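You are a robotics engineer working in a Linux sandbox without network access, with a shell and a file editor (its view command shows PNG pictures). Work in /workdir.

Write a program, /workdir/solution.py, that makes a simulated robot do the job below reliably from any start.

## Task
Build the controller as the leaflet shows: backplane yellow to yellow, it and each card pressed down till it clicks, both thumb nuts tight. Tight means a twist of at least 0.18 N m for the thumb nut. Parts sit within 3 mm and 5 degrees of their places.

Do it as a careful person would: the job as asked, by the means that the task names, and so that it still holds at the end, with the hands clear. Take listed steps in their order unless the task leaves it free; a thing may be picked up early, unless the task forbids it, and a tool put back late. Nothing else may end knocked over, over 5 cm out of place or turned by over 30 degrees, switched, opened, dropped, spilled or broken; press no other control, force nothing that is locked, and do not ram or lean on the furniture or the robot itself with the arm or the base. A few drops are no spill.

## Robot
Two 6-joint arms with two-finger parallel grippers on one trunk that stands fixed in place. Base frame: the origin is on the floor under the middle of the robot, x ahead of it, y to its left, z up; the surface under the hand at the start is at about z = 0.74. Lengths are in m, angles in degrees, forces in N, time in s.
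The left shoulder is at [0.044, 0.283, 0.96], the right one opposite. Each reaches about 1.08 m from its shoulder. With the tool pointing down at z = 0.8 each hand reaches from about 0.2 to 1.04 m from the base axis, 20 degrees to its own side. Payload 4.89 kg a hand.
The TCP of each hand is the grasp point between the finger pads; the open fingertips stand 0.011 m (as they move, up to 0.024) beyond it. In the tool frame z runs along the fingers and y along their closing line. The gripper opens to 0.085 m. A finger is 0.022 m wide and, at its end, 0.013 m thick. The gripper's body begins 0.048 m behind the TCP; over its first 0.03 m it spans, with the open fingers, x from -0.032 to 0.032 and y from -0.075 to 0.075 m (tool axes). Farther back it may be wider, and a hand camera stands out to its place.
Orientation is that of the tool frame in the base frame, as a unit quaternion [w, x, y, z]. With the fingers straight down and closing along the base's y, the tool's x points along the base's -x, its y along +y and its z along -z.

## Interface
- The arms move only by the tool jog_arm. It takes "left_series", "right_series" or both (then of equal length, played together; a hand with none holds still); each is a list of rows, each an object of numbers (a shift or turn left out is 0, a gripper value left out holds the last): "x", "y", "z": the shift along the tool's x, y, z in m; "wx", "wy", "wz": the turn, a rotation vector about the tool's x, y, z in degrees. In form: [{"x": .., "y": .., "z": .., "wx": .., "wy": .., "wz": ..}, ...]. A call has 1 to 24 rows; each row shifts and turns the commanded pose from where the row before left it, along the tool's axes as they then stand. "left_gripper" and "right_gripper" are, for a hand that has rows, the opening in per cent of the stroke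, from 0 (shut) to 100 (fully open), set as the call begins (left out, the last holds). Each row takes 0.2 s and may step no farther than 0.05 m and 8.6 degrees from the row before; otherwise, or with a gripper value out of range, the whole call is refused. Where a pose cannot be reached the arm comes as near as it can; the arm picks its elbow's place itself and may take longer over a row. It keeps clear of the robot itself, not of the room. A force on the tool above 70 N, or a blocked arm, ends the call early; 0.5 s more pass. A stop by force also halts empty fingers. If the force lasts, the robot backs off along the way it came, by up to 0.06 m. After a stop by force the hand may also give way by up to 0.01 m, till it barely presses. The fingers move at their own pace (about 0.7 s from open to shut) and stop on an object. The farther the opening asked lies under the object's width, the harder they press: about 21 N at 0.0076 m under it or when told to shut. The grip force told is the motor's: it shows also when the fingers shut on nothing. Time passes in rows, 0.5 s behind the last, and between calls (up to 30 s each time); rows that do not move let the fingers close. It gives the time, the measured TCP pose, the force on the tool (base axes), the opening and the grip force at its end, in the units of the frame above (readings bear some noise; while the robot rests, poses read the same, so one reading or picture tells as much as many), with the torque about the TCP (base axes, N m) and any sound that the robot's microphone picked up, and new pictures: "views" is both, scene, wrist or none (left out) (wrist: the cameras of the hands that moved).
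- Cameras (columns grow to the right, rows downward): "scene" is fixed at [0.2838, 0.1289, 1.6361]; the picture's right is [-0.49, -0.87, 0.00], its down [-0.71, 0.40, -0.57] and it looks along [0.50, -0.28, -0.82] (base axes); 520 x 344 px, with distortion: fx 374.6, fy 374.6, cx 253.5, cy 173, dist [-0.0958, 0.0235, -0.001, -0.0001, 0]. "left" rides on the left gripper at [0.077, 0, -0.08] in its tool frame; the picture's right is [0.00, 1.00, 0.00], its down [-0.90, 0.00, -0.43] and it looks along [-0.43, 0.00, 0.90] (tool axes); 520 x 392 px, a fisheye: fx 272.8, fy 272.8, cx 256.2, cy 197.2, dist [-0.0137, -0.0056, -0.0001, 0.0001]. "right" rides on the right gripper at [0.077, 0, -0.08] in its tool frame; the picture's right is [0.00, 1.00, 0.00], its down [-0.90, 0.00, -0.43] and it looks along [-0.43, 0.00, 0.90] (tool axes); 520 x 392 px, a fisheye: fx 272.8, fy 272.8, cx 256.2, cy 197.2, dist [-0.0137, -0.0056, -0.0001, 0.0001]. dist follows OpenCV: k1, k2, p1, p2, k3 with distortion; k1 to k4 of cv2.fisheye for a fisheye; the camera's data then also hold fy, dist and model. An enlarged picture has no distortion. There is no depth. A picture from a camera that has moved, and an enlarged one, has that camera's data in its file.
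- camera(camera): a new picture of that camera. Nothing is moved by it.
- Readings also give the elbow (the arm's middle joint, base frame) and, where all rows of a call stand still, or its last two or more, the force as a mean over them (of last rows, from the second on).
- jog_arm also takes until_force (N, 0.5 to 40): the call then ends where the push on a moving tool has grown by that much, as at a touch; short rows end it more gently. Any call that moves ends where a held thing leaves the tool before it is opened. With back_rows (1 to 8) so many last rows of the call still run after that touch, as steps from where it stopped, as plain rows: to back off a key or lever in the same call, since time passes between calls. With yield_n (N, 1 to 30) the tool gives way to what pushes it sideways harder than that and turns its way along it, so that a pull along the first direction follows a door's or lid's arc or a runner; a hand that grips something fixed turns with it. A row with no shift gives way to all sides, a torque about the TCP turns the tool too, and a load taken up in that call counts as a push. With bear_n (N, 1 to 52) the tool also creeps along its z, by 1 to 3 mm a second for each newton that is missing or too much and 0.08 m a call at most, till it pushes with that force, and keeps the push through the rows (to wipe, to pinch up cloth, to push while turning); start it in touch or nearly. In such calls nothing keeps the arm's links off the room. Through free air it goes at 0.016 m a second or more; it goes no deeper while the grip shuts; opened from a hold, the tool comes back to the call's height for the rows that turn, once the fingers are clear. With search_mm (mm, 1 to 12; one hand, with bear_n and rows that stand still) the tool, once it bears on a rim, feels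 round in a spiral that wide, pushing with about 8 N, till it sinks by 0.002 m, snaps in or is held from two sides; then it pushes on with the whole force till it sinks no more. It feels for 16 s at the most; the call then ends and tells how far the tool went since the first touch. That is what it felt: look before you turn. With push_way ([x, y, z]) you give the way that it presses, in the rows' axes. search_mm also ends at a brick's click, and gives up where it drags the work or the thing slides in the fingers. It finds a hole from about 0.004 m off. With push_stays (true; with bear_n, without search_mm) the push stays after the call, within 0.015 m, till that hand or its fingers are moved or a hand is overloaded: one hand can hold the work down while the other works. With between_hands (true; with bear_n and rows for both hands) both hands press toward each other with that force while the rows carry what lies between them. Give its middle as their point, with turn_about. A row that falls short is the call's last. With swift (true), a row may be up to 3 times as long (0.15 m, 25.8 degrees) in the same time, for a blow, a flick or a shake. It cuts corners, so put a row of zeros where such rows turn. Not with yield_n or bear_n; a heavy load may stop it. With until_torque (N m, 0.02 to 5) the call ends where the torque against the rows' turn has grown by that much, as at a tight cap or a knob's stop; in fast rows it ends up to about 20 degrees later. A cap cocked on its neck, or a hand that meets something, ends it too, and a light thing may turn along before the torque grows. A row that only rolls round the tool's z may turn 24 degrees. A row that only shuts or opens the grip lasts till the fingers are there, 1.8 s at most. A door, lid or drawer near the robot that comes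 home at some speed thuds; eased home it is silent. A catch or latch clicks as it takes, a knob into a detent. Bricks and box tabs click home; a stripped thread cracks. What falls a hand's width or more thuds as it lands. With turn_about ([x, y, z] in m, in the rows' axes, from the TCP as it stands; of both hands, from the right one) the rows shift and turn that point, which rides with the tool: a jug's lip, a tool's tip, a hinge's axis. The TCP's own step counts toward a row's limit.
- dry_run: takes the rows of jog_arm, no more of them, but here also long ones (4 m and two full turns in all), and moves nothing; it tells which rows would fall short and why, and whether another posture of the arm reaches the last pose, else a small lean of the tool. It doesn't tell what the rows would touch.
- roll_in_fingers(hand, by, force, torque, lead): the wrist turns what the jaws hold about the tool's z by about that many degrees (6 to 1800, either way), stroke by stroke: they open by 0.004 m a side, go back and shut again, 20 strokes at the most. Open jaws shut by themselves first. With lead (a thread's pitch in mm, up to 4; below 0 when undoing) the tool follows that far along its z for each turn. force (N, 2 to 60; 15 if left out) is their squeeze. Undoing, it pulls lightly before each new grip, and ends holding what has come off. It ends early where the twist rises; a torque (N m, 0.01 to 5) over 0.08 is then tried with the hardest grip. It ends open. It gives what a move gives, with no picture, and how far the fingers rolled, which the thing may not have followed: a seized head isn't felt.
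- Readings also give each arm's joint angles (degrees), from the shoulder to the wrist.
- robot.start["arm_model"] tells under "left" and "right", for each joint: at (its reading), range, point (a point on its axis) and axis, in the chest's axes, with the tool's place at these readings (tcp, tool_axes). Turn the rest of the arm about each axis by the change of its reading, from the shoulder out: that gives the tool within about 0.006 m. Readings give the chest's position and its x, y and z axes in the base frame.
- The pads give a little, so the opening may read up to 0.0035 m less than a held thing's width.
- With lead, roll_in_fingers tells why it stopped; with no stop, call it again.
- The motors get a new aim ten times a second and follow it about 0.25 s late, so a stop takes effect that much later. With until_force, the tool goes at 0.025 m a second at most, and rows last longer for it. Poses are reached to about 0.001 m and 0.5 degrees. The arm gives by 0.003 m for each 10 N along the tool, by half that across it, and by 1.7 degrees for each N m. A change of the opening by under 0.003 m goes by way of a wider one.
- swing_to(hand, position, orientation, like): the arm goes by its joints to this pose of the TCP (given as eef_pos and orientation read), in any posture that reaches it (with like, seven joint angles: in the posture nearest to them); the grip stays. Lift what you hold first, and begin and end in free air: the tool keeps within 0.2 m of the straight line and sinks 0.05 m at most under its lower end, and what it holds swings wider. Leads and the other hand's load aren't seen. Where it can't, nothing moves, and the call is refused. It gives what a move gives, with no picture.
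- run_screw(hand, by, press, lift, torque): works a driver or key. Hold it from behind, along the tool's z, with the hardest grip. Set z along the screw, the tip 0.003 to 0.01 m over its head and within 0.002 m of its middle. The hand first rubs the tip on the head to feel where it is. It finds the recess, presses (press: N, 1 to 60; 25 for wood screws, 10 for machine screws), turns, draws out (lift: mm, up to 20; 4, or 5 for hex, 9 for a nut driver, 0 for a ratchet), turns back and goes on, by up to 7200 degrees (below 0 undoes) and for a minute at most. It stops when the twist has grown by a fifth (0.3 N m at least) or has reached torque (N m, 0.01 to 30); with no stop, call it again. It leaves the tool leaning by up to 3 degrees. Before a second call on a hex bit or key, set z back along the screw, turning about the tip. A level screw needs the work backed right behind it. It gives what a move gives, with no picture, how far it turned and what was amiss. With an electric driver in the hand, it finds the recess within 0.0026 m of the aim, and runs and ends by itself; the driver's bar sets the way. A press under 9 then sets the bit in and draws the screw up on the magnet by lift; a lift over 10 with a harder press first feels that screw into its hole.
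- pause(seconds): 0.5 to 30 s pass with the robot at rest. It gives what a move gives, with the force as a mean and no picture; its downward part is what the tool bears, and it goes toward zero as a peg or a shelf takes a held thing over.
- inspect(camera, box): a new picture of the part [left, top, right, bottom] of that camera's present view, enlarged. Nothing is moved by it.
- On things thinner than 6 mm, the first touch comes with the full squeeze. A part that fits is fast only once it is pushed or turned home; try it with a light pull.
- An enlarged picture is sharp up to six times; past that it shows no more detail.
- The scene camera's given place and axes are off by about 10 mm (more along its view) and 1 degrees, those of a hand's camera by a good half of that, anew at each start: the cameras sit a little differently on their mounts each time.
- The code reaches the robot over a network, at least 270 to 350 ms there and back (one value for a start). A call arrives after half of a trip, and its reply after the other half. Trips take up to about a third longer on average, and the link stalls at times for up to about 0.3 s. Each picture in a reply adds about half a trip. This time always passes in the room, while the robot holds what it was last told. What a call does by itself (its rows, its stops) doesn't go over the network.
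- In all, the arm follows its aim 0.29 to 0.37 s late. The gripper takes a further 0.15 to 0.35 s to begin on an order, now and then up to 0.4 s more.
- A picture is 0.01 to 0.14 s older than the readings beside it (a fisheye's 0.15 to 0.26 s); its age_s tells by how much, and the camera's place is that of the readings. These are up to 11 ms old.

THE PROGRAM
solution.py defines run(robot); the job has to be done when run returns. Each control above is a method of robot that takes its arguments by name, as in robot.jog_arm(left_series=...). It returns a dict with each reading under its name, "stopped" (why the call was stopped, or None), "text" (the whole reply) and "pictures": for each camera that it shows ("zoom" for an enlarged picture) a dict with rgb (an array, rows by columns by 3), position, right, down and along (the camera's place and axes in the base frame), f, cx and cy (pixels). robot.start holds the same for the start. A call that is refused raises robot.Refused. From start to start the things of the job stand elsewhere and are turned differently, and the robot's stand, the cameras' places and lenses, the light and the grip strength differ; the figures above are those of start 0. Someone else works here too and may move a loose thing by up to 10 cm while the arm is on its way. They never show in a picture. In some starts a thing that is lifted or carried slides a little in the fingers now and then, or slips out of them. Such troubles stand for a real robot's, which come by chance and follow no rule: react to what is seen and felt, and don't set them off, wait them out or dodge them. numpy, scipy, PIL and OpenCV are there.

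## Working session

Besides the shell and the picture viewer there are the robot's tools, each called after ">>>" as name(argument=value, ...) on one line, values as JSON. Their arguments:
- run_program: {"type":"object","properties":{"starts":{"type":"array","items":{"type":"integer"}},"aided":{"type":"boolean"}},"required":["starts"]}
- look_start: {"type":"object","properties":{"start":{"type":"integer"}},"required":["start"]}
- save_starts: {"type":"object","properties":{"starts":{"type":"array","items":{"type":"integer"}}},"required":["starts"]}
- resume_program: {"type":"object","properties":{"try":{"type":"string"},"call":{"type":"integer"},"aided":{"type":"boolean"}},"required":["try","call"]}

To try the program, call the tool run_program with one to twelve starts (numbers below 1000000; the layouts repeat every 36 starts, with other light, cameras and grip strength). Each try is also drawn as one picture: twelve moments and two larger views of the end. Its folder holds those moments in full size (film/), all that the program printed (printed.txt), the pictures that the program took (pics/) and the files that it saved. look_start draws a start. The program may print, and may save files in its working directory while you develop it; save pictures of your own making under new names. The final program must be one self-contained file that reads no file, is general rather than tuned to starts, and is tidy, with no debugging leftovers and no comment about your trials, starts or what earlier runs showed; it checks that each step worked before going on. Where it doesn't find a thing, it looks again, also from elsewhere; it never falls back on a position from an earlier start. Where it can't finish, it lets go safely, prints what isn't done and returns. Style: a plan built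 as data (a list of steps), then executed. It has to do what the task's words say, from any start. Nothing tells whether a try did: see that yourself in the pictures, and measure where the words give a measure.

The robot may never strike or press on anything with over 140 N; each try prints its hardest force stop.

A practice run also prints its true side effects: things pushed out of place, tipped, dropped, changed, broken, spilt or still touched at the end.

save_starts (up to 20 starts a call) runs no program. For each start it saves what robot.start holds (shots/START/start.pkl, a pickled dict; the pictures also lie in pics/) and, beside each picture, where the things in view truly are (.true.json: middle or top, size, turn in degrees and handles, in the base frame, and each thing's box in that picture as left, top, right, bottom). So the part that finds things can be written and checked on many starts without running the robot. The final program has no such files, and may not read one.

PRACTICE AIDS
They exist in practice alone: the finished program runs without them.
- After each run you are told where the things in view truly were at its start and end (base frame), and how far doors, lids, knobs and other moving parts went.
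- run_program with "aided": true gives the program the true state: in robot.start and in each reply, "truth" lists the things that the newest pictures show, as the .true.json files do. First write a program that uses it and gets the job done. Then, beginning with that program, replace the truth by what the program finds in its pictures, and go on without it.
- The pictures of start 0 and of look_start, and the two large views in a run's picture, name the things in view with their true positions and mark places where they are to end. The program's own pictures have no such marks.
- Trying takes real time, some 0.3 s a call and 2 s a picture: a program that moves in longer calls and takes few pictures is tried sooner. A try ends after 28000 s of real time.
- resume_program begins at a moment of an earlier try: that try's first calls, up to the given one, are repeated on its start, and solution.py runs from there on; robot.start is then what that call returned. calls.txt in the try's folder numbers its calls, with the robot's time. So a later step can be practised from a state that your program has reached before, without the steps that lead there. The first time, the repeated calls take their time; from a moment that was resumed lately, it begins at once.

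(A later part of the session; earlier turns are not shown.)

```bash
cd /workdir && ls . src dev tools && wc -l src/*.py
```

```text
.:
dev
pics
runs
shots
solution.py
src
start0
tools
v

dev:
__pycache__
cal1.py
common.py
e4.py
e5.py
fit0.py
joint.pkl
joint.py
lay.py
lib0.py
map10.pkl
map12.pkl
map18.pkl
map2.pkl
map20.pkl
map21.pkl
map23.pkl
map28.pkl
map3.pkl
map30.pkl
map4.pkl
map5.pkl
map7.pkl
map8.pkl
map9.pkl
meas.py
off.py
plan_all.py
why.py

src:
a_geometry.py
b_shapes.py
c_arm.py
d_fitting.py
e_planning.py
f_plan.py
g_bench.py

tools:
build.py
logpics.py
mont.py
tab.py
  101 src/a_geometry.py
  167 src/b_shapes.py
  174 src/c_arm.py
  306 src/d_fitting.py
   66 src/e_planning.py
   54 src/f_plan.py
  266 src/g_bench.py
 1134 total
```

```bash
cd /workdir && cat src/a_geometry.py src/b_shapes.py src/c_arm.py
```

```text
"""Builds the controller of the leaflet: backplane, six cards, filter, fan, bar and two thumb nuts.

Lengths are in mm and angles in degrees; poses are 4 x 4 matrices. Parts are found by fitting
their edges to the pictures of the hand cameras, which are first calibrated on the fingers.
"""
import contextlib
import copy
import functools
import itertools
import re
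from dataclasses import dataclass, replace

import cv2
import numpy as np
from scipy.ndimage import median_filter
from scipy.optimize import linear_sum_assignment
from scipy.spatial.transform import Rotation

TABLE = 740.0
SIDES = ("right", "left")


class Trouble(Exception):
    """A step did not go as it should."""


# ---------------------------------------------------------------- poses

def pose(x=0.0, y=0.0, z=0.0, yaw=0.0):
    c, s = np.cos(np.radians(yaw)), np.sin(np.radians(yaw))
    return np.array([[c, -s, 0, x], [s, c, 0, y], [0, 0, 1, z], [0, 0, 0, 1.0]])


def turn(x=0.0, y=0.0, z=0.0):
    """The pose of a rotation vector."""
    T = np.eye(4)
    T[:3, :3] = cv2.Rodrigues(np.radians([float(x), float(y), float(z)]))[0]
    return T


def twist(v):
    """The pose of a shift and a rotation vector."""
    T = turn(*v[3:])
    T[:3, 3] = v[:3]
    return T


def untwist(T):
    return np.r_[T[:3, 3], Rotation.from_matrix(T[:3, :3]).as_rotvec(degrees=True)]


def inv(T):
    out = np.eye(4)
    out[:3, :3] = T[:3, :3].T
    out[:3, 3] = -T[:3, :3].T @ T[:3, 3]
    return out


def apply(T, points):
    return np.asarray(points, float) @ T[:3, :3].T + T[:3, 3]


def nudged(T, v):
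    """T shifted and turned about its own origin, along the base's axes."""
    out = turn(*v[3:]) @ T
    out[:3, 3] = T[:3, 3] + v[:3]
    return out


def offset(A, B):
    """The nudge that takes A to B."""
    spin = Rotation.from_matrix(B[:3, :3] @ A[:3, :3].T).as_rotvec(degrees=True)
    return np.r_[B[:3, 3] - A[:3, 3], spin]


def raised(T, height):
    return pose(z=height) @ T


def yaw_of(T):
    return np.degrees(np.arctan2(T[1, 0], T[0, 0]))


def tilt_of(T):
    return np.degrees(np.arccos(np.clip(T[2, 2], -1, 1)))


def wrap(angle):
    return (angle + 180) % 360 - 180


def norm(v):
    return float(np.linalg.norm(v))


def cross(a, b):
    return np.array([a[1] * b[2] - a[2] * b[1], a[2] * b[0] - a[0] * b[2], a[0] * b[1] - a[1] * b[0]])


DOWN = np.diag([-1.0, 1, -1, 1])
MOUNT = pose(77, 0, -80) @ turn(y=-25.5) @ pose(yaw=90)


# ---------------------------------------------------------------- shapes

def box(x, y, z):
    """A box from three ranges; a single number stands for a range to both sides."""
    return np.array([np.sort([-r, r] if np.isscalar(r) else r) for r in (x, y, z)], float).T


def mirrored(axis, *boxes):
    flip = np.where(np.arange(3) == "xy".index(axis), -1, 1)
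    return [*boxes, *(np.sort(b * flip, axis=0) for b in boxes)]


def shifted(boxes, xs):
    return [b + [x, 0, 0] for x in xs for b in boxes]


def ring(x, z, radius, count=12):
    angles = np.linspace(0, 2 * np.pi, count + 1)
    points = np.c_[x + radius * np.cos(angles), radius * np.sin(angles), np.full(count + 1, z)]
    return list(zip(points, points[1:]))


def corners(b):
    return np.array(list(itertools.product(*b.T)))


def outline(boxes):
    return [(c[i], c[i | bit]) for c in map(corners, boxes) for i in range(8) for bit in (1, 2, 4) if not i & bit]


def dotted(lines, spacing):
    """The lines cut into short pieces."""
    pieces = []
    for a, b in np.array(lines, float):
        count = max(1, round(norm(b - a) / spacing))
        pieces += [a + np.outer([k + 0.12, k + 0.88], b - a) / count for k in range(count)]
    return np.array(pieces)


def hidden(points, eye, boxes):
    """Which of the points the boxes hide from the eye."""
    rays = (eye - points)[:, None]
    rays = np.where(np.abs(rays) < 1e-9, 1e-9, rays)
    low, high = (boxes[:, 0] + 0.15 - points[:, None]) / rays, (boxes[:, 1] - 0.15 - points[:, None]) / rays
    enter, leave = np.minimum(low, high).max(2), np.maximum(low, high).min(2)
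    return ((enter < leave) & (leave > 0) & (enter < 1)).any(1)


def spots(xs, ys, z):
    return [(x, y, z) for x in xs for y in ys]


class Shape:
    """Solid boxes, and the pieces of edge and coloured spots by which they are recognised."""

    def __init__(self, boxes, lines=None, spacing=8.0, **colours):
        self.boxes = np.array(boxes)
        self.pieces = dotted(outline(boxes) if lines is None else lines, spacing)
        self.colours = {colour: np.array(points, float) for colour, points in colours.items()}

    @property
    def bounds(self):
        return np.array([self.boxes[:, 0].min(0), self.boxes[:, 1].max(0)])

    def holding(self, part, slot, *colours):
        """This shape with a part that stands in one of its slots."""
        both, shift = copy.copy(self), [slot, 0, HOLDER_FLOOR]
        both.boxes, both.pieces = np.r_[self.boxes, part.boxes + shift], np.r_[self.pieces, part.pieces + shift]
        both.colours = self.colours | {colour: part.colours[colour] + shift for colour in colours}
        return both


@dataclass(eq=False)
class Thing:
    """A thing in the room. Its pose is given in the frame of the arm or thing that holds it, else in the base's."""
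    name: str
    shape: Shape
    pose: np.ndarray = None
    holder: object = None
    step: object = None

    @property
    def place(self):
        return self.holder.place @ self.pose if self.holder else self.pose

    def hand_to(self, holder):
        self.pose, self.holder = inv(holder.place) @ self.place if holder else self.place, holder


# Each part's origin is the middle of its underside. In the finished controller all parts lie as
# the cage does: x along it, away from its yellow end.
CARD_SLOTS = (-98, -70, -42, -14, 14, 42)
FAN_SLOT, FILTER_SLOT, STUD = 78, 104, 124
RACK_SLOTS, STAND_SLOTS, HOLDER_FLOOR = (-85, -51, -17, 17, 51, 85), (25, -25), 5


def cage_shape():
    frame = [box(130, 58, (0.5, 6.5)), *mirrored("y", box(130, (54, 58), (45.3, 57))),
             *mirrored("x", box((118.3, 130), 54, (6.5, 57)), box((118.3, 130), 10.7, (57, 101.3))),
             *shifted(mirrored("y", box(4.6, (46.4, 53.8), (6.5, 58.2))), CARD_SLOTS + (FAN_SLOT, FILTER_SLOT)),
             box((-116.8, -113), 45, (6.5, 12)), box((56, 60), 45, (6.5, 12)),
             *mirrored("y", box((-113, 56), (41.1, 45), (6.5, 12)))]
    marks = [((x + side, -58, 57), (x + side, -54, 57)) for x in CARD_SLOTS for side in (-9, 9)]
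    return Shape(frame + shifted([box(3, 3, (101, 118))], (-STUD, STUD)), outline(frame) + marks,
                 yellow=spots([-124], [-45, -35, -25, 25, 35, 45], 57))


def holder_shape(length, slots):
    guides = shifted(mirrored("y", box(4.8, (46, 53.8), (4.2, 39))), slots)
    return Shape([box(length, 56, (0, 4.2)), *mirrored("y", box(11.4, (56, 77.3), (0, 2))), *guides],
                 dark=spots([5 - length, 0, length - 5], [-45, -20, 20, 45], 4.2), white=spots([-7, 7], [-72, 72], 2))


def card_shape(colour):
    board = [box(0.9, 49.8, (8.5, 73)), box(5.8, 23.6, (69.7, 86.6))]
    handle = spots([0], [-16, -8, 0, 8, 16], 86.6) + spots([-5.8], [-12, -6, 0, 6, 12], 80)
    return Shape(board + [box(0.9, (-35, 22.5), (0, 8.5))], outline(board), 5.0, **{colour: handle})


def cassette_shape(thickness, colour):
    return Shape([box(thickness, 43.8, (0, 79.2)), box(min(thickness, 5.9), 23.5, (79.2, 93.4)),
                  *mirrored("y", box(0.8, (43.8, 50), (2, 69.5)))], spacing=5.0,
                 **{colour: spots([0], [-16, 0, 16], 93.4) + spots([0], [-35, 35], 79.2)})


def bar_shape():
    solid = [box(135, 8.9, (0, 9.7))]
    return Shape(solid, outline(solid) + ring(-STUD, 9.7, 3.9, 8) + ring(STUD, 9.7, 3.9, 8),
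                 even=spots(range(-105, 106, 15), [0], 9.7), bare=spots(range(-120, 121, 20), [-26, 26], 0))


def nut_shape():
    return Shape([box(12.2, 4.5, (0, 13.6)), box(4.5, 12.2, (0, 13.6)), box(9.1, 9.1, (0, 13.6))],
                 ring(0, 13.6, 13.4, 16) + ring(0, 0, 13.2, 16) + ring(0, 13.6, 3.5, 8),
                 yellow=[a for a, _ in ring(0, 13.6, 8.5, 8)])


def pads_shape():
    """The pads of the open fingers and the rim of the palm, in the tool frame."""
    lines = np.array([((11, 49.2, -26.4), (11, 49.2, 7)), ((11, 44.1, -26.4), (11, 44.1, 7)),
                      ((-11, 42.7, -24.4), (-11, 42.7, 7)), ((-7, 42.7, 11.1), (7, 42.7, 11.1)),
                      ((8.7, 44.2, 10.6), (8.7, 49.2, 10.6)), ((11, 44.5, -26.4), (11, 49.7, -26.4)),
                      ((15, 10, -52.1), (15, 19, -52.1))])
    return Shape([box(1, 1, (-200, -199))], [*lines, *(lines * [1, -1, 1])], 4.0)


CAGE, BAR, NUT, PADS = cage_shape(), bar_shape(), nut_shape(), pads_shape()
RACK, STAND = holder_shape(102, RACK_SLOTS), holder_shape(50, STAND_SLOTS)
FAN, FILTER = cassette_shape(8.8, "dark"), cassette_shape(3.9, "orange")
CARDS = {colour: card_shape(colour) for colour in ("red", "blue", "white", "green", "yellow")}
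BACKPLANE = Shape([box(83.8, 41, (0, 1.6)), *shifted([box(5.3, (-38.4, 26.4), (1.6, 11.2))], range(-70, 71, 28))],
                  yellow=spots([-80], range(-30, 31, 15), 1.6),
                  green=spots(range(-56, 57, 28), [-25, 0, 35], 1.6))
LOADED_RACK = functools.reduce(lambda rack, slot: rack.holding(CARDS["red"], slot), RACK_SLOTS, RACK)
LOADED_STAND = STAND.holding(FAN, STAND_SLOTS[0]).holding(FILTER, STAND_SLOTS[1], "orange")
FULL_CAGE = Shape([box(130, 58, (0, 60)), box(110, 50, (60, 90)), box(135, 24, (90, 112))])


def hand_in_view(opening):
    """Boxes that cover what the fingers and the palm hide from the hand's own camera."""
    inner, tip = opening / 2 + 0.3, fingertip(opening)
    return np.array(mirrored("y", box(12, (inner, inner + 7.5), (-20, tip + 1)),
                             box(12, (inner + 7, inner + 14), (-20, tip - 4)),
                             box(19, (inner - 0.12 * opening, inner + 42), (-80, tip - 38)))
                    + [box(16, 45, (-80, -51))])


# ---------------------------------------------------------------- arms

SHOULDER = {"left": np.array([60.0, 420, 960]), "right": np.array([60.0, -420, 960])}
UPPER_ARM, FOREARM, WRIST_SIDE, WRIST_LINK, HAND_LENGTH = 425.0, 392.0, 134.0, 100.0, 242.0
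STROKE = 85.0


def fingertip(opening):
    """How far the fingertips stand beyond the TCP."""
    return float(np.interp(opening, [0, 15, 26, 38, 51, 68, 85], [24, 24, 23.6, 22.7, 21.1, 17, 10.7]))


@dataclass
class Posture:
    """Where the arm's links lie for a pose of the tool, with the elbow up."""
    heading: float
    spare: float
    roll: float
    joints: np.ndarray

    def possible(self, caution=0):
        return self.spare > 6 + caution and abs(self.roll) < 172.5 - caution / 4


def posture(side, T):
    inward = 1 if side == "right" else -1
    wrist = T[:3, 3] - HAND_LENGTH * T[:3, 2]
    away = wrist - SHOULDER[side]
    heading = np.arctan2(away[1], away[0]) - inward * np.arcsin(min(1, WRIST_SIDE / norm(away[:2])))
    ahead = np.array([np.cos(heading), np.sin(heading), 0])
    across = np.array([-ahead[1], ahead[0], 0])
    link = cross(T[:3, 2], across)
    link /= norm(link)
    knuckle = wrist - WRIST_LINK * link
    end = knuckle - inward * WRIST_SIDE * across
    span = end - SHOULDER[side]
    reach = norm(span)
    along = min(UPPER_ARM, (UPPER_ARM ** 2 - FOREARM ** 2 + reach ** 2) / (2 * reach))
    elbow = SHOULDER[side] + (span * along + cross(span, across) * np.sqrt(UPPER_ARM ** 2 - along ** 2)) / reach
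    roll = np.degrees(np.arctan2(-link @ T[:3, 1], -link @ T[:3, 0]))
    spare = min(UPPER_ARM + FOREARM - reach, reach - 230)
    return Posture(np.degrees(heading), spare, roll, np.array([wrist, knuckle, end, elbow]))


def lean_and_yaw(side, T):
    """A tool pose as a yaw within the wrist's range, and a lean from the vertical that turns with it."""
    axis = cross([0, 0, -1.0], T[:3, 2])
    lean = axis / max(norm(axis), 1e-12) * np.degrees(np.arctan2(norm(axis), -T[2, 2]))
    yaw = yaw_of(turn(*-lean) @ T @ DOWN)
    arm = posture(side, T)
    near = arm.heading + arm.roll
    return np.r_[apply(pose(yaw=-yaw), lean), near + wrap(yaw - near)]


def between(side, A, B, step=45.0, angle=8.0):
    """Poses from A to B that never take the wrist through the end of its range."""
    a, b = lean_and_yaw(side, A), lean_and_yaw(side, B)
    count = int(np.ceil(max(norm(B[:3, 3] - A[:3, 3]) / step, 1.04 * norm(b - a) / angle, 1e-6)))
    poses = []
    for share in np.arange(1, count + 1) / count:
        v = a + (b - a) * share
        poses.append(pose(*A[:3, 3] + (B[:3, 3] - A[:3, 3]) * share, v[3]) @ turn(*v[:3]) @ DOWN)
    return poses


class Arm:
    """One arm. Its moves are relative, so a Kalman filter keeps track of the commanded pose."""

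    READING = np.diag([1.0] * 3 + [0.18 ** 2] * 3)

    def __init__(self, robot, side):
        self.robot, self.side = robot, side
        self.reply = robot.start
        self.mount, self.table_colour = MOUNT, None
        self.sounds = []
        self.resync()

    def read(self, name):
        return np.array(self.reply[f"{self.side}_{name}"], float)

    @property
    def place(self):
        return self.T

    @property
    def measured(self):
        w, x, y, z = self.read("orientation")
        T = pose(*self.read("eef_pos") * 1000)
        T[:3, :3] = Rotation.from_quat([x, y, z, w]).as_matrix()
        return T

    @property
    def width(self):
        return float(self.read("width")) * 1000

    @property
    def force(self):
        return self.read("ft_force")

    def resync(self):
        self.T, self.doubt, self.seen_at = self.measured, self.READING.copy(), self.measured

    def advance(self, T):
        x, y, z = np.radians(T[:3, 3] - self.T[:3, 3])
        F = np.eye(6)
        F[:3, 3:] = [[0, z, -y], [-z, 0, x], [y, -x, 0]]
        self.T, self.doubt = T, F @ self.doubt @ F.T + self.READING * 1e-3

    def correct(self):
        """Takes in the newest reading, if it is a fresh one of an unloaded arm."""
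        if norm(self.force) > 3.5 or norm(offset(self.seen_at, self.measured)) < 2.5:
            return
        self.seen_at = self.measured
        error = offset(self.T, self.measured)
        if norm(error[:3]) > 7 or norm(error[3:]) > 1.5:
            return self.resync()
        gain = self.doubt @ np.linalg.inv(self.doubt + self.READING)
        self.T, self.doubt = nudged(self.T, gain @ error), self.doubt - gain @ self.doubt

    def take(self, reply):
        self.reply = reply
        self.sounds += re.findall(r"heard: (.*)", reply["text"])
        return reply

    def jog(self, rows, opening=None, **options):
        options[f"{self.side}_series"] = rows
        if opening is not None:
            options[f"{self.side}_gripper"] = float(np.clip(opening / STROKE * 100, 0, 100))
        return self.take(self.robot.jog_arm(**options))

    def follow(self, poses, opening=None, **options):
        """Goes through the poses, one a row. Tells whether it got to the last."""
        steps = [untwist(inv(A) @ B) for A, B in zip([self.T] + poses, poses)]
        while steps:
            chunk, steps = steps[:24], steps[24:]
            rows = [dict(zip(("x", "y", "z", "wx", "wy", "wz"), map(float, np.r_[v[:3] / 1000, v[3:]])))
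                    for v in chunk]
            track = list(itertools.accumulate(map(twist, chunk), np.matmul, initial=self.T))
            reply = self.jog(rows, opening, **options)
            stop = reply["stopped"] or ""
            if "as was asked" in stop and "row's line" in stop:
                row = int(re.search(r"row (\d+)", stop).group(1))
                self.stop_between(track[max(0, row - 3)], track[row])
                return False
            if stop or "out of reach" in reply["text"]:
                self.resync()
                raise Trouble(f"the {self.side} arm was held up ({stop or 'out of reach'})")
            self.advance(track[-1])
        self.correct()
        return True

    def stop_between(self, A, B):
        way = offset(A, B)
        length = norm(way[:3])
        if length < 0.1:
            return self.resync()
        line = np.r_[way[:3] / length, 0, 0, 0]
        self.advance(nudged(A, way * (offset(A, self.measured) @ line) / length))
        self.doubt += np.outer(line, line) * 1.0

    def move(self, *targets, step=45.0, angle=8.0, rest=1, opening=None, **options):
        poses = [self.T]
        for target in targets:
            poses += between(self.side, poses[-1], target, step, angle)
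        return self.follow(poses[1:] + [poses[-1]] * rest, opening, **options)

    def feel(self, target, force, step=4.0):
        """Moves slowly toward the target. Tells whether it met something on the way."""
        return not self.move(target, step=step, angle=2.0, rest=0, until_force=force)

    def grip(self, opening):
        self.jog([{"x": 0.0}] * 2, opening)
```

```bash
cd /workdir && cat src/d_fitting.py src/e_planning.py
```

```text
# ---------------------------------------------------------------- fitting shapes to pictures

VIEW_DOUBT = (0.5, 0.5, 0.5, 0.1, 0.1, 0.1)
HUES = {"red": (0, 14), "orange": (22, 9), "yellow": (43, 10), "green": (143, 25), "blue": (230, 20)}


class View:
    """A picture of a hand camera, with the pose that the tool had."""

    def __init__(self, arm, picture):
        self.arm, self.tool, self.opening = arm, arm.T.copy(), arm.width
        self.f, self.centre = picture["f"], np.array([picture["cx"], picture["cy"]])
        self.lens = picture.get("dist") if picture.get("model") == "fisheye" else None
        self.rgb = cv2.GaussianBlur(picture["rgb"].astype(np.float32), (0, 0), 0.7)
        self.tones = 16 * np.sqrt(self.rgb + 4)

    @property
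    def camera(self):
        return self.tool @ self.arm.mount

    def frame_of(self, thing):
        """The thing's pose in the camera's frame."""
        return inv(self.arm.mount) @ thing.pose if thing.holder is self.arm else inv(self.camera) @ thing.place

    def project(self, points):
        flat = points[..., :2] / np.maximum(points[..., 2:], 1e-3)
        if self.lens is not None:
            radius = np.maximum(np.linalg.norm(flat, axis=-1, keepdims=True), 1e-9)
            angle = np.arctan(radius)
            flat = flat / radius * angle * np.polyval(np.r_[self.lens[::-1], 1], angle ** 2)
        return flat * self.f + self.centre

    def within(self, pixels, margin=3):
        inside = ((pixels > margin) & (pixels < np.array(self.rgb.shape[1::-1]) - 1 - margin)).all(-1)
        return inside if self.lens is None else inside & (np.linalg.norm(pixels - self.centre, axis=-1) < 270)

    def clear(self, points, things):
        """Which of the points (camera frame) neither the things nor the hand hide."""
        seen = ~hidden(apply(self.arm.mount, points), self.arm.mount[:3, 3], hand_in_view(self.opening))
        for thing in things:
            back = inv(self.frame_of(thing))
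            seen[seen] = ~hidden(apply(back, points[seen]), back[:3, 3], thing.shape.boxes)
        return seen

    def shows(self, points, things):
        """The pixels of the points (camera frame), and which of them are in sight."""
        pixels = self.project(points)
        seen = self.within(pixels)
        seen[seen] = self.clear(points[seen], things)
        return pixels, seen

    def likeness(self, colour):
        """How much each pixel has that colour, from 0 to 1, judged against the table's."""
        hue, tint, light = cv2.split(cv2.cvtColor(self.rgb / self.arm.table_colour, cv2.COLOR_RGB2HSV))
        if colour in HUES:
            middle, width = HUES[colour]
            return np.exp(-(wrap(hue - middle) / width) ** 2) * ramp(tint, 0.08, 0.3)
        grey = ramp(tint, 0.3, 0.15)
        if colour == "dark":
            return grey * ramp(light, 0.75, 0.55)
        if colour == "white":
            return grey * ramp(light, 0.85, 1.15)
        spread = np.abs(light - cv2.blur(light, (3, 3))) if colour == "even" else cv2.blur(
            np.abs(light - cv2.blur(light, (5, 5))), (3, 3))
        even = ramp(spread, 0.04, 0.01) * ramp(light, 0.5, 0.7)
        return even * (grey if colour == "even" else ramp(tint, 0.1, 0.05))


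def ramp(value, zero, one):
    return np.clip((value - zero) / (one - zero), 0, 1)


def sample(image, pixels):
    grid = np.ascontiguousarray(pixels, np.float32).reshape(len(pixels), -1, 2)
    return cv2.remap(image, grid, None, cv2.INTER_LINEAR, borderMode=cv2.BORDER_REPLICATE).reshape(
        pixels.shape[:-1] + image.shape[2:])


class Trace:
    """The pieces of a thing's edges that a view shows, and the picture's edges beside each."""

    def __init__(self, view, thing, things, reach):
        self.view, self.thing, self.frame = view, thing, view.frame_of(thing)
        ends = apply(self.frame, thing.shape.pieces)
        pixels = view.project(ends)
        run = pixels[:, 1] - pixels[:, 0]
        shown = view.within(pixels).all(1) & (np.linalg.norm(run, axis=1) > 2)
        if thing.shape is not PADS:
            shown[shown] = view.clear(ends[shown].reshape(-1, 3), things).reshape(-1, 2).all(1)
        self.count = int(shown.sum())
        if not self.count:
            return
        self.points, pixels, run = ends[shown].mean(1), pixels[shown], run[shown]
        normal = run[:, ::-1] * [-1, 1] / np.linalg.norm(run, axis=1, keepdims=True)
        middle = view.project(self.points)
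        self.slope = np.stack([((view.project(self.points + 0.01 * axis) - middle) * normal).sum(1) / 0.01
                               for axis in np.eye(3)], 1)
        beside = np.arange(-reach - 1.0, reach + 1.1, 0.5)
        strip = (middle[:, None, None] + run[:, None, None] * np.linspace(-0.5, 0.5, 7)[:, None, None]
                 + normal[:, None, None] * beside[:, None])
        profile = sample(view.tones, strip).mean(1)
        steep = np.linalg.norm(profile[:, 2:] - profile[:, :-2], axis=2)
        before, here, after = steep[:, :-2], steep[:, 1:-1], steep[:, 2:]
        self.strength = np.minimum(here / 14, 1) * ((here >= before) & (here > after) & (here > 2.5))
        self.beside = beside[2:-2] + np.clip(0.25 * (before - after) / np.minimum(before - 2 * here + after, -1e-6),
                                             -0.25, 0.25)
        self.reach = reach

    def lever(self, frame):
        """Pixels that each piece moves for a twist of its thing in that frame (given in the camera's)."""
        slope = self.slope @ frame[:3, :3]
        return np.c_[slope, np.radians(np.cross(apply(inv(frame), self.points), slope))]

    def nearest(self):
        """How far beside each piece its edge lies, and how plain that is."""
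        best = (np.sqrt(self.strength) * np.exp(-2 * (self.beside / self.reach) ** 2)).argmax(1)
        rows = np.arange(self.count)
        return self.beside[rows, best], self.strength[rows, best]

    def votes(self, twists):
        """How many pieces meet an edge after each of these twists of the thing."""
        echo = cv2.GaussianBlur(self.strength.astype(np.float32), (0, 0), 2.5, sigmaY=0.01)
        echo = np.pad(echo - echo.mean(1, keepdims=True), ((0, 0), (1, 1)))
        shifts = (twists @ self.lever(self.frame).T).astype(np.float32)
        columns = np.clip(np.rint(2 * shifts + echo.shape[1] // 2), 0, echo.shape[1] - 1).astype(np.int16)
        return echo[np.arange(self.count), columns].sum(1)


def traces_of(views, wanted, things, reach):
    traces = [Trace(view, thing, things, reach) for view in views for thing in wanted]
    return [trace for trace in traces if trace.count]


def sweep(view, thing, things, spans):
    """Moves the thing to where most of its edges meet the picture's, within spans of its own axes."""
    spans = np.array(spans, float)
    probe = Trace(view, thing, things, 1)
    if not probe.count:
        return
    pixels = np.abs(probe.lever(probe.frame)) * spans
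    steps = np.minimum(np.ceil(np.percentile(pixels, 75, axis=0) / 1.5), 15).astype(int)
    twists = np.array(list(itertools.product(*(np.arange(-n, n + 1) / max(n, 1) for n in steps))))
    trace = Trace(view, thing, things, int(min(np.percentile(pixels.sum(1), 90), 70)) + 3)
    votes = trace.votes(twists * spans)
    thing.pose = thing.pose @ twist(spans * twists[(votes - 0.03 * votes.max() * (twists ** 2).sum(1)).argmax()])


def fit(views, wanted, things, reaches=(5, 4, 3, 2, 2), mount_doubt=None):
    """Moves the wanted things, each within its doubt, till their edges lie on those of the views.

    With mount_doubt the camera's mount and the views' poses are fitted too.
    """
    doubts = [doubt for doubt in wanted.values()]
    if mount_doubt is not None:
        doubts += [VIEW_DOUBT] * len(views) + [mount_doubt]
    prior = np.diag(np.maximum(np.concatenate(doubts), 1e-4) ** -2.0)
    moved = np.zeros(len(prior))
    for reach in reaches:
        traces = traces_of(views, wanted, things, reach)
        if not traces:
            return
        blocks = []
        for trace in traces:
            block = np.zeros((trace.count, len(doubts), 6))
            block[:, list(wanted).index(trace.thing)] = trace.lever(trace.frame)
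            if mount_doubt is not None:
                block[:, -1] = -trace.lever(np.eye(4))
                if trace.thing.holder is not trace.view.arm:
                    block[:, len(wanted) + views.index(trace.view)] = -trace.lever(inv(trace.view.arm.mount))
            blocks.append(block.reshape(trace.count, -1))
        J = np.concatenate(blocks)
        gaps, trust = np.concatenate([trace.nearest() for trace in traces], axis=1)
        step = np.zeros(len(prior))
        for _ in range(6):
            weighted = J.T * trust / (1 + ((gaps - J @ step) / (0.22 * reach)) ** 2)
            step = np.linalg.solve(weighted @ J + prior, weighted @ gaps - prior @ moved)
        moved += step
        twists = [twist(v) for v in step.reshape(-1, 6)]
        for thing, change in zip(wanted, twists):
            thing.pose = thing.pose @ change
        if mount_doubt is not None:
            for view, change in zip(views, twists[len(wanted):]):
                view.tool = view.tool @ change
            views[0].arm.mount = views[0].arm.mount @ twists[-1]


def support(views, thing, things):
    """The share of the thing's edges in view that lie on edges of the pictures."""
    found = [trace.nearest() for trace in traces_of(views, [thing], things, 3)]
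    gaps, trust = np.concatenate(found + [np.zeros((2, 2))], axis=1)
    return float(np.mean((np.abs(gaps) < 1.2) * np.minimum(2 * trust, 1)))


def colour_match(views, thing, things):
    """How well the thing's coloured spots agree with the views, by its worst colour that is in sight."""
    matches = []
    for colour, points in thing.shape.colours.items():
        values = []
        for view in views:
            pixels, seen = view.shows(apply(view.frame_of(thing), points), things)
            values += list(sample(view.likeness(colour), pixels[:, None])[seen, 0])
        if values:
            matches.append(np.mean(values))
    return float(min(matches, default=0))


def recognised(views, thing, things):
    return support(views, thing, things) > 0.5 and colour_match(views, thing, things) > 0.12


def calibrate(view):
    """Finds where the camera sits on its hand from a view of the open fingers. Tells how well that went."""
    arm = view.arm
    pads = Thing("pads", PADS, np.eye(4), arm)
    trials = []
    for depth in range(-20, 21, 4):
        arm.mount = MOUNT @ pose(z=depth)
        sweep(view, pads, [], (10, 10, 0, 0, 0, 0))
        arm.mount, pads.pose = inv(pads.pose) @ arm.mount, np.eye(4)
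        fit([view], {pads: np.zeros(6)}, [], (8, 6, 4, 3, 2, 2), mount_doubt=(3, 3, 3, 0.7, 0.7, 0.7))
        trials.append((support([view], pads, []), arm.mount))
    share, arm.mount = max(trials, key=lambda trial: trial[0])
    return share


# ---------------------------------------------------------------- searching the table

CELL = 3.0
BENCH = np.stack(np.meshgrid(np.arange(480, 1170, CELL), np.arange(-840, 480, CELL), indexing="ij"), -1)


def bench_map(views, things, height, feature):
    """A feature of the views, laid on the level plane at that height and averaged. It is 0 where none sees."""
    points = np.dstack([BENCH, np.full(BENCH.shape[:2], TABLE + height)])
    total = weights = 0
    for view in views:
        local = apply(inv(view.camera), points)
        coarse = local[1::3, 1::3]
        seen = view.shows(coarse.reshape(-1, 3), things)[1].reshape(coarse.shape[:2])
        weight = cv2.resize(seen.astype(np.float32), BENCH.shape[1::-1]) ** 2 / (local ** 2).sum(2) ** 2
        total, weights = total + weight * feature(view, view.project(local)), weights + weight
    return total / np.maximum(weights, 1e-20)


def edge_feature(view, pixels):
    """Edges as complex numbers: their plainness, turned by twice their direction."""
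    tones = sample(view.tones, pixels)
    square = ((cv2.Sobel(tones, -1, 0, 1) + 1j * cv2.Sobel(tones, -1, 1, 0)) ** 2).mean(2)
    return -square / (np.abs(square) + 40 ** 2)


def seen_from_above(shape):
    """The middles and directions of a shape's level edges that show from above, grouped by height."""
    pieces = shape.pieces[np.abs(shape.pieces[:, 0, 2] - shape.pieces[:, 1, 2]) < 0.1]
    pieces = pieces[~hidden(pieces.mean(1) + [0, 0, 0.3], np.array([0, 0, 1e6]), shape.boxes * [1.001, 1.001, 1])]
    pieces = pieces[::max(1, len(pieces) // 120)]
    middles, runs = pieces.mean(1), pieces[:, 1] - pieces[:, 0]
    return middles, np.exp(2j * np.arctan2(runs[:, 1], runs[:, 0]))


def search(views, shape, things, count=4):
    """Likely poses of a shape that stands on the table, the best first."""
    middles, directions = seen_from_above(shape)
    levels = np.round(middles[:, 2] / 5) * 5
    edges = {level: bench_map(views, things, level, edge_feature) for level in set(levels)}
    margin = 50
    edges = {level: [np.pad(cv2.GaussianBlur(part.astype(np.float32), (0, 0), 0.7), margin)
                     for part in (image.real, image.imag)] for level, image in edges.items()}
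    layers = []
    for colour, points in shape.colours.items():
        image = bench_map(views, things, points[0, 2], lambda view, pixels: sample(view.likeness(colour), pixels))
        layers.append((np.pad(image.astype(np.float32), margin), points, 0.5 / len(points) / len(shape.colours)))
    rows, columns = BENCH.shape[:2]
    best, best_yaw = np.zeros((rows, columns), np.float32), np.zeros((rows, columns))
    for yaw in np.arange(0, 360, 360 if shape is NUT else 2.5):
        score = np.zeros((rows, columns), np.float32)

        def add(image, point, weight):
            i, j = np.rint(apply(pose(yaw=yaw), point)[:2] / CELL).astype(int) + margin
            cv2.scaleAdd(image[i:i + rows, j:j + columns], weight, score, score)

        for middle, level, direction in zip(middles, levels, directions * np.exp(2j * np.radians(yaw))):
            add(edges[level][0], middle, direction.real / len(middles))
            add(edges[level][1], middle, direction.imag / len(middles))
        for image, points, weight in layers:
            for point in points:
                add(image, point, weight)
        best_yaw[score > best], best = yaw, np.maximum(best, score)
    poses = []
    for _ in range(count):
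        cell = np.unravel_index(best.argmax(), best.shape)
        poses.append((float(best[cell]), pose(*BENCH[cell], TABLE, best_yaw[cell])))
        best[np.linalg.norm(BENCH - BENCH[cell], axis=2) < 25] = 0
    return poses


def table_colour(views):
    """The colour of the table, which fills most of the bench."""
    points = np.c_[BENCH[70:160:3, ::3].reshape(-1, 2), np.full(BENCH[70:160:3, ::3].size // 2, TABLE)]
    colours = []
    for view in views:
        pixels, seen = view.shows(apply(inv(view.camera), points), [])
        colours.append(sample(view.rgb, pixels[seen][:, None])[:, 0])
    return np.median(np.concatenate(colours), axis=0)


# ---------------------------------------------------------------- room to move

OVERHEAD = TABLE + 140
BENCH_TOP = Thing("table", Shape([box(2000, 2000, (-50, 0))], spacing=4000), pose(z=TABLE))


def gap(boxes, others, frame):
    """The least distance between two sets of boxes, of which the second lies in that frame."""
    R = frame[:3, :3]
    half, other_half = (boxes[:, 1] - boxes[:, 0])[:, None] / 2, (others[:, 1] - others[:, 0]) / 2
    apart = apply(frame, others.mean(1)) - boxes.mean(1)[:, None]
    along_own = np.abs(apart) - half - other_half @ np.abs(R).T
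    along_other = np.abs(apart @ R) - other_half - half @ np.abs(R)
    return float(np.maximum(along_own.max(2), along_other.max(2)).min())


def clearance(boxes, frame, things):
    back = inv(frame)
    return min((gap(boxes, thing.shape.boxes, back @ thing.place) for thing in things), default=np.inf)


def finger_boxes(opening):
    inner, tip = opening / 2, fingertip(opening)
    return np.array(mirrored("y", box(7, (inner, inner + 7), (tip - 4, tip)),
                             box(11, (inner, inner + 13), (tip - 38, tip - 4))))


def hand_boxes(opening):
    inner, tip = opening / 2, fingertip(opening)
    return np.array([box(20, inner + 20, (-50, tip - 34)), box(15, inner + 38, (-50, tip - 42)),
                     box(20, 76, (-120, -42)), box(38, 45, (-240, -48)), box((-56, 102), 25, (-125, -72))])


def wrist_boxes(side, T):
    wrist, knuckle, end, elbow = posture(side, T).joints
    points = [wrist, knuckle, (knuckle + end) / 2, end, 0.8 * end + 0.2 * elbow]
    return np.array([[point - 56, point + 56] for point in points])


def has_room(side, T, opening, things, finger_room, hand_room):
    return (clearance(hand_boxes(opening), T, things + [BENCH_TOP]) > hand_room
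            and clearance(finger_boxes(opening), T, things) > finger_room
            and clearance(wrist_boxes(side, T), np.eye(4), things + [BENCH_TOP]) > 8)


def strain(side, T, rise):
    """How near the arm is to its limits, at this pose and that much above it."""
    arms = posture(side, T), posture(side, raised(T, rise))
    if not all(arm.possible() for arm in arms):
        return np.inf
    return max(0.25 * max(0, 45 - arm.spare) + 0.2 * max(0, abs(arm.roll) - 140) + 0.01 * abs(arm.roll) for arm in arms)


def passable(side, T, load, wall):
    """The pose nearest to T at which the hand and its load are over all things, within reach and off the wall."""
    bodies = [(np.r_[finger_boxes(0), hand_boxes(STROKE)], np.eye(4))] + [(t.shape.boxes, t.pose) for t in load]
    lowest = min(apply(T @ frame, corners(b))[:, 2].min() for boxes, frame in bodies for b in boxes)
    T = raised(T, max(0.0, OVERHEAD - lowest))
    for _ in range(60):
        if posture(side, T).spare > 6 and all(clearance(boxes, T @ frame, wall) > 6 for boxes, frame in bodies):
            break
        back = (SHOULDER[side] - T[:3, 3])[:2]
        T = pose(*back * 4 / norm(back)) @ T
    return T
```

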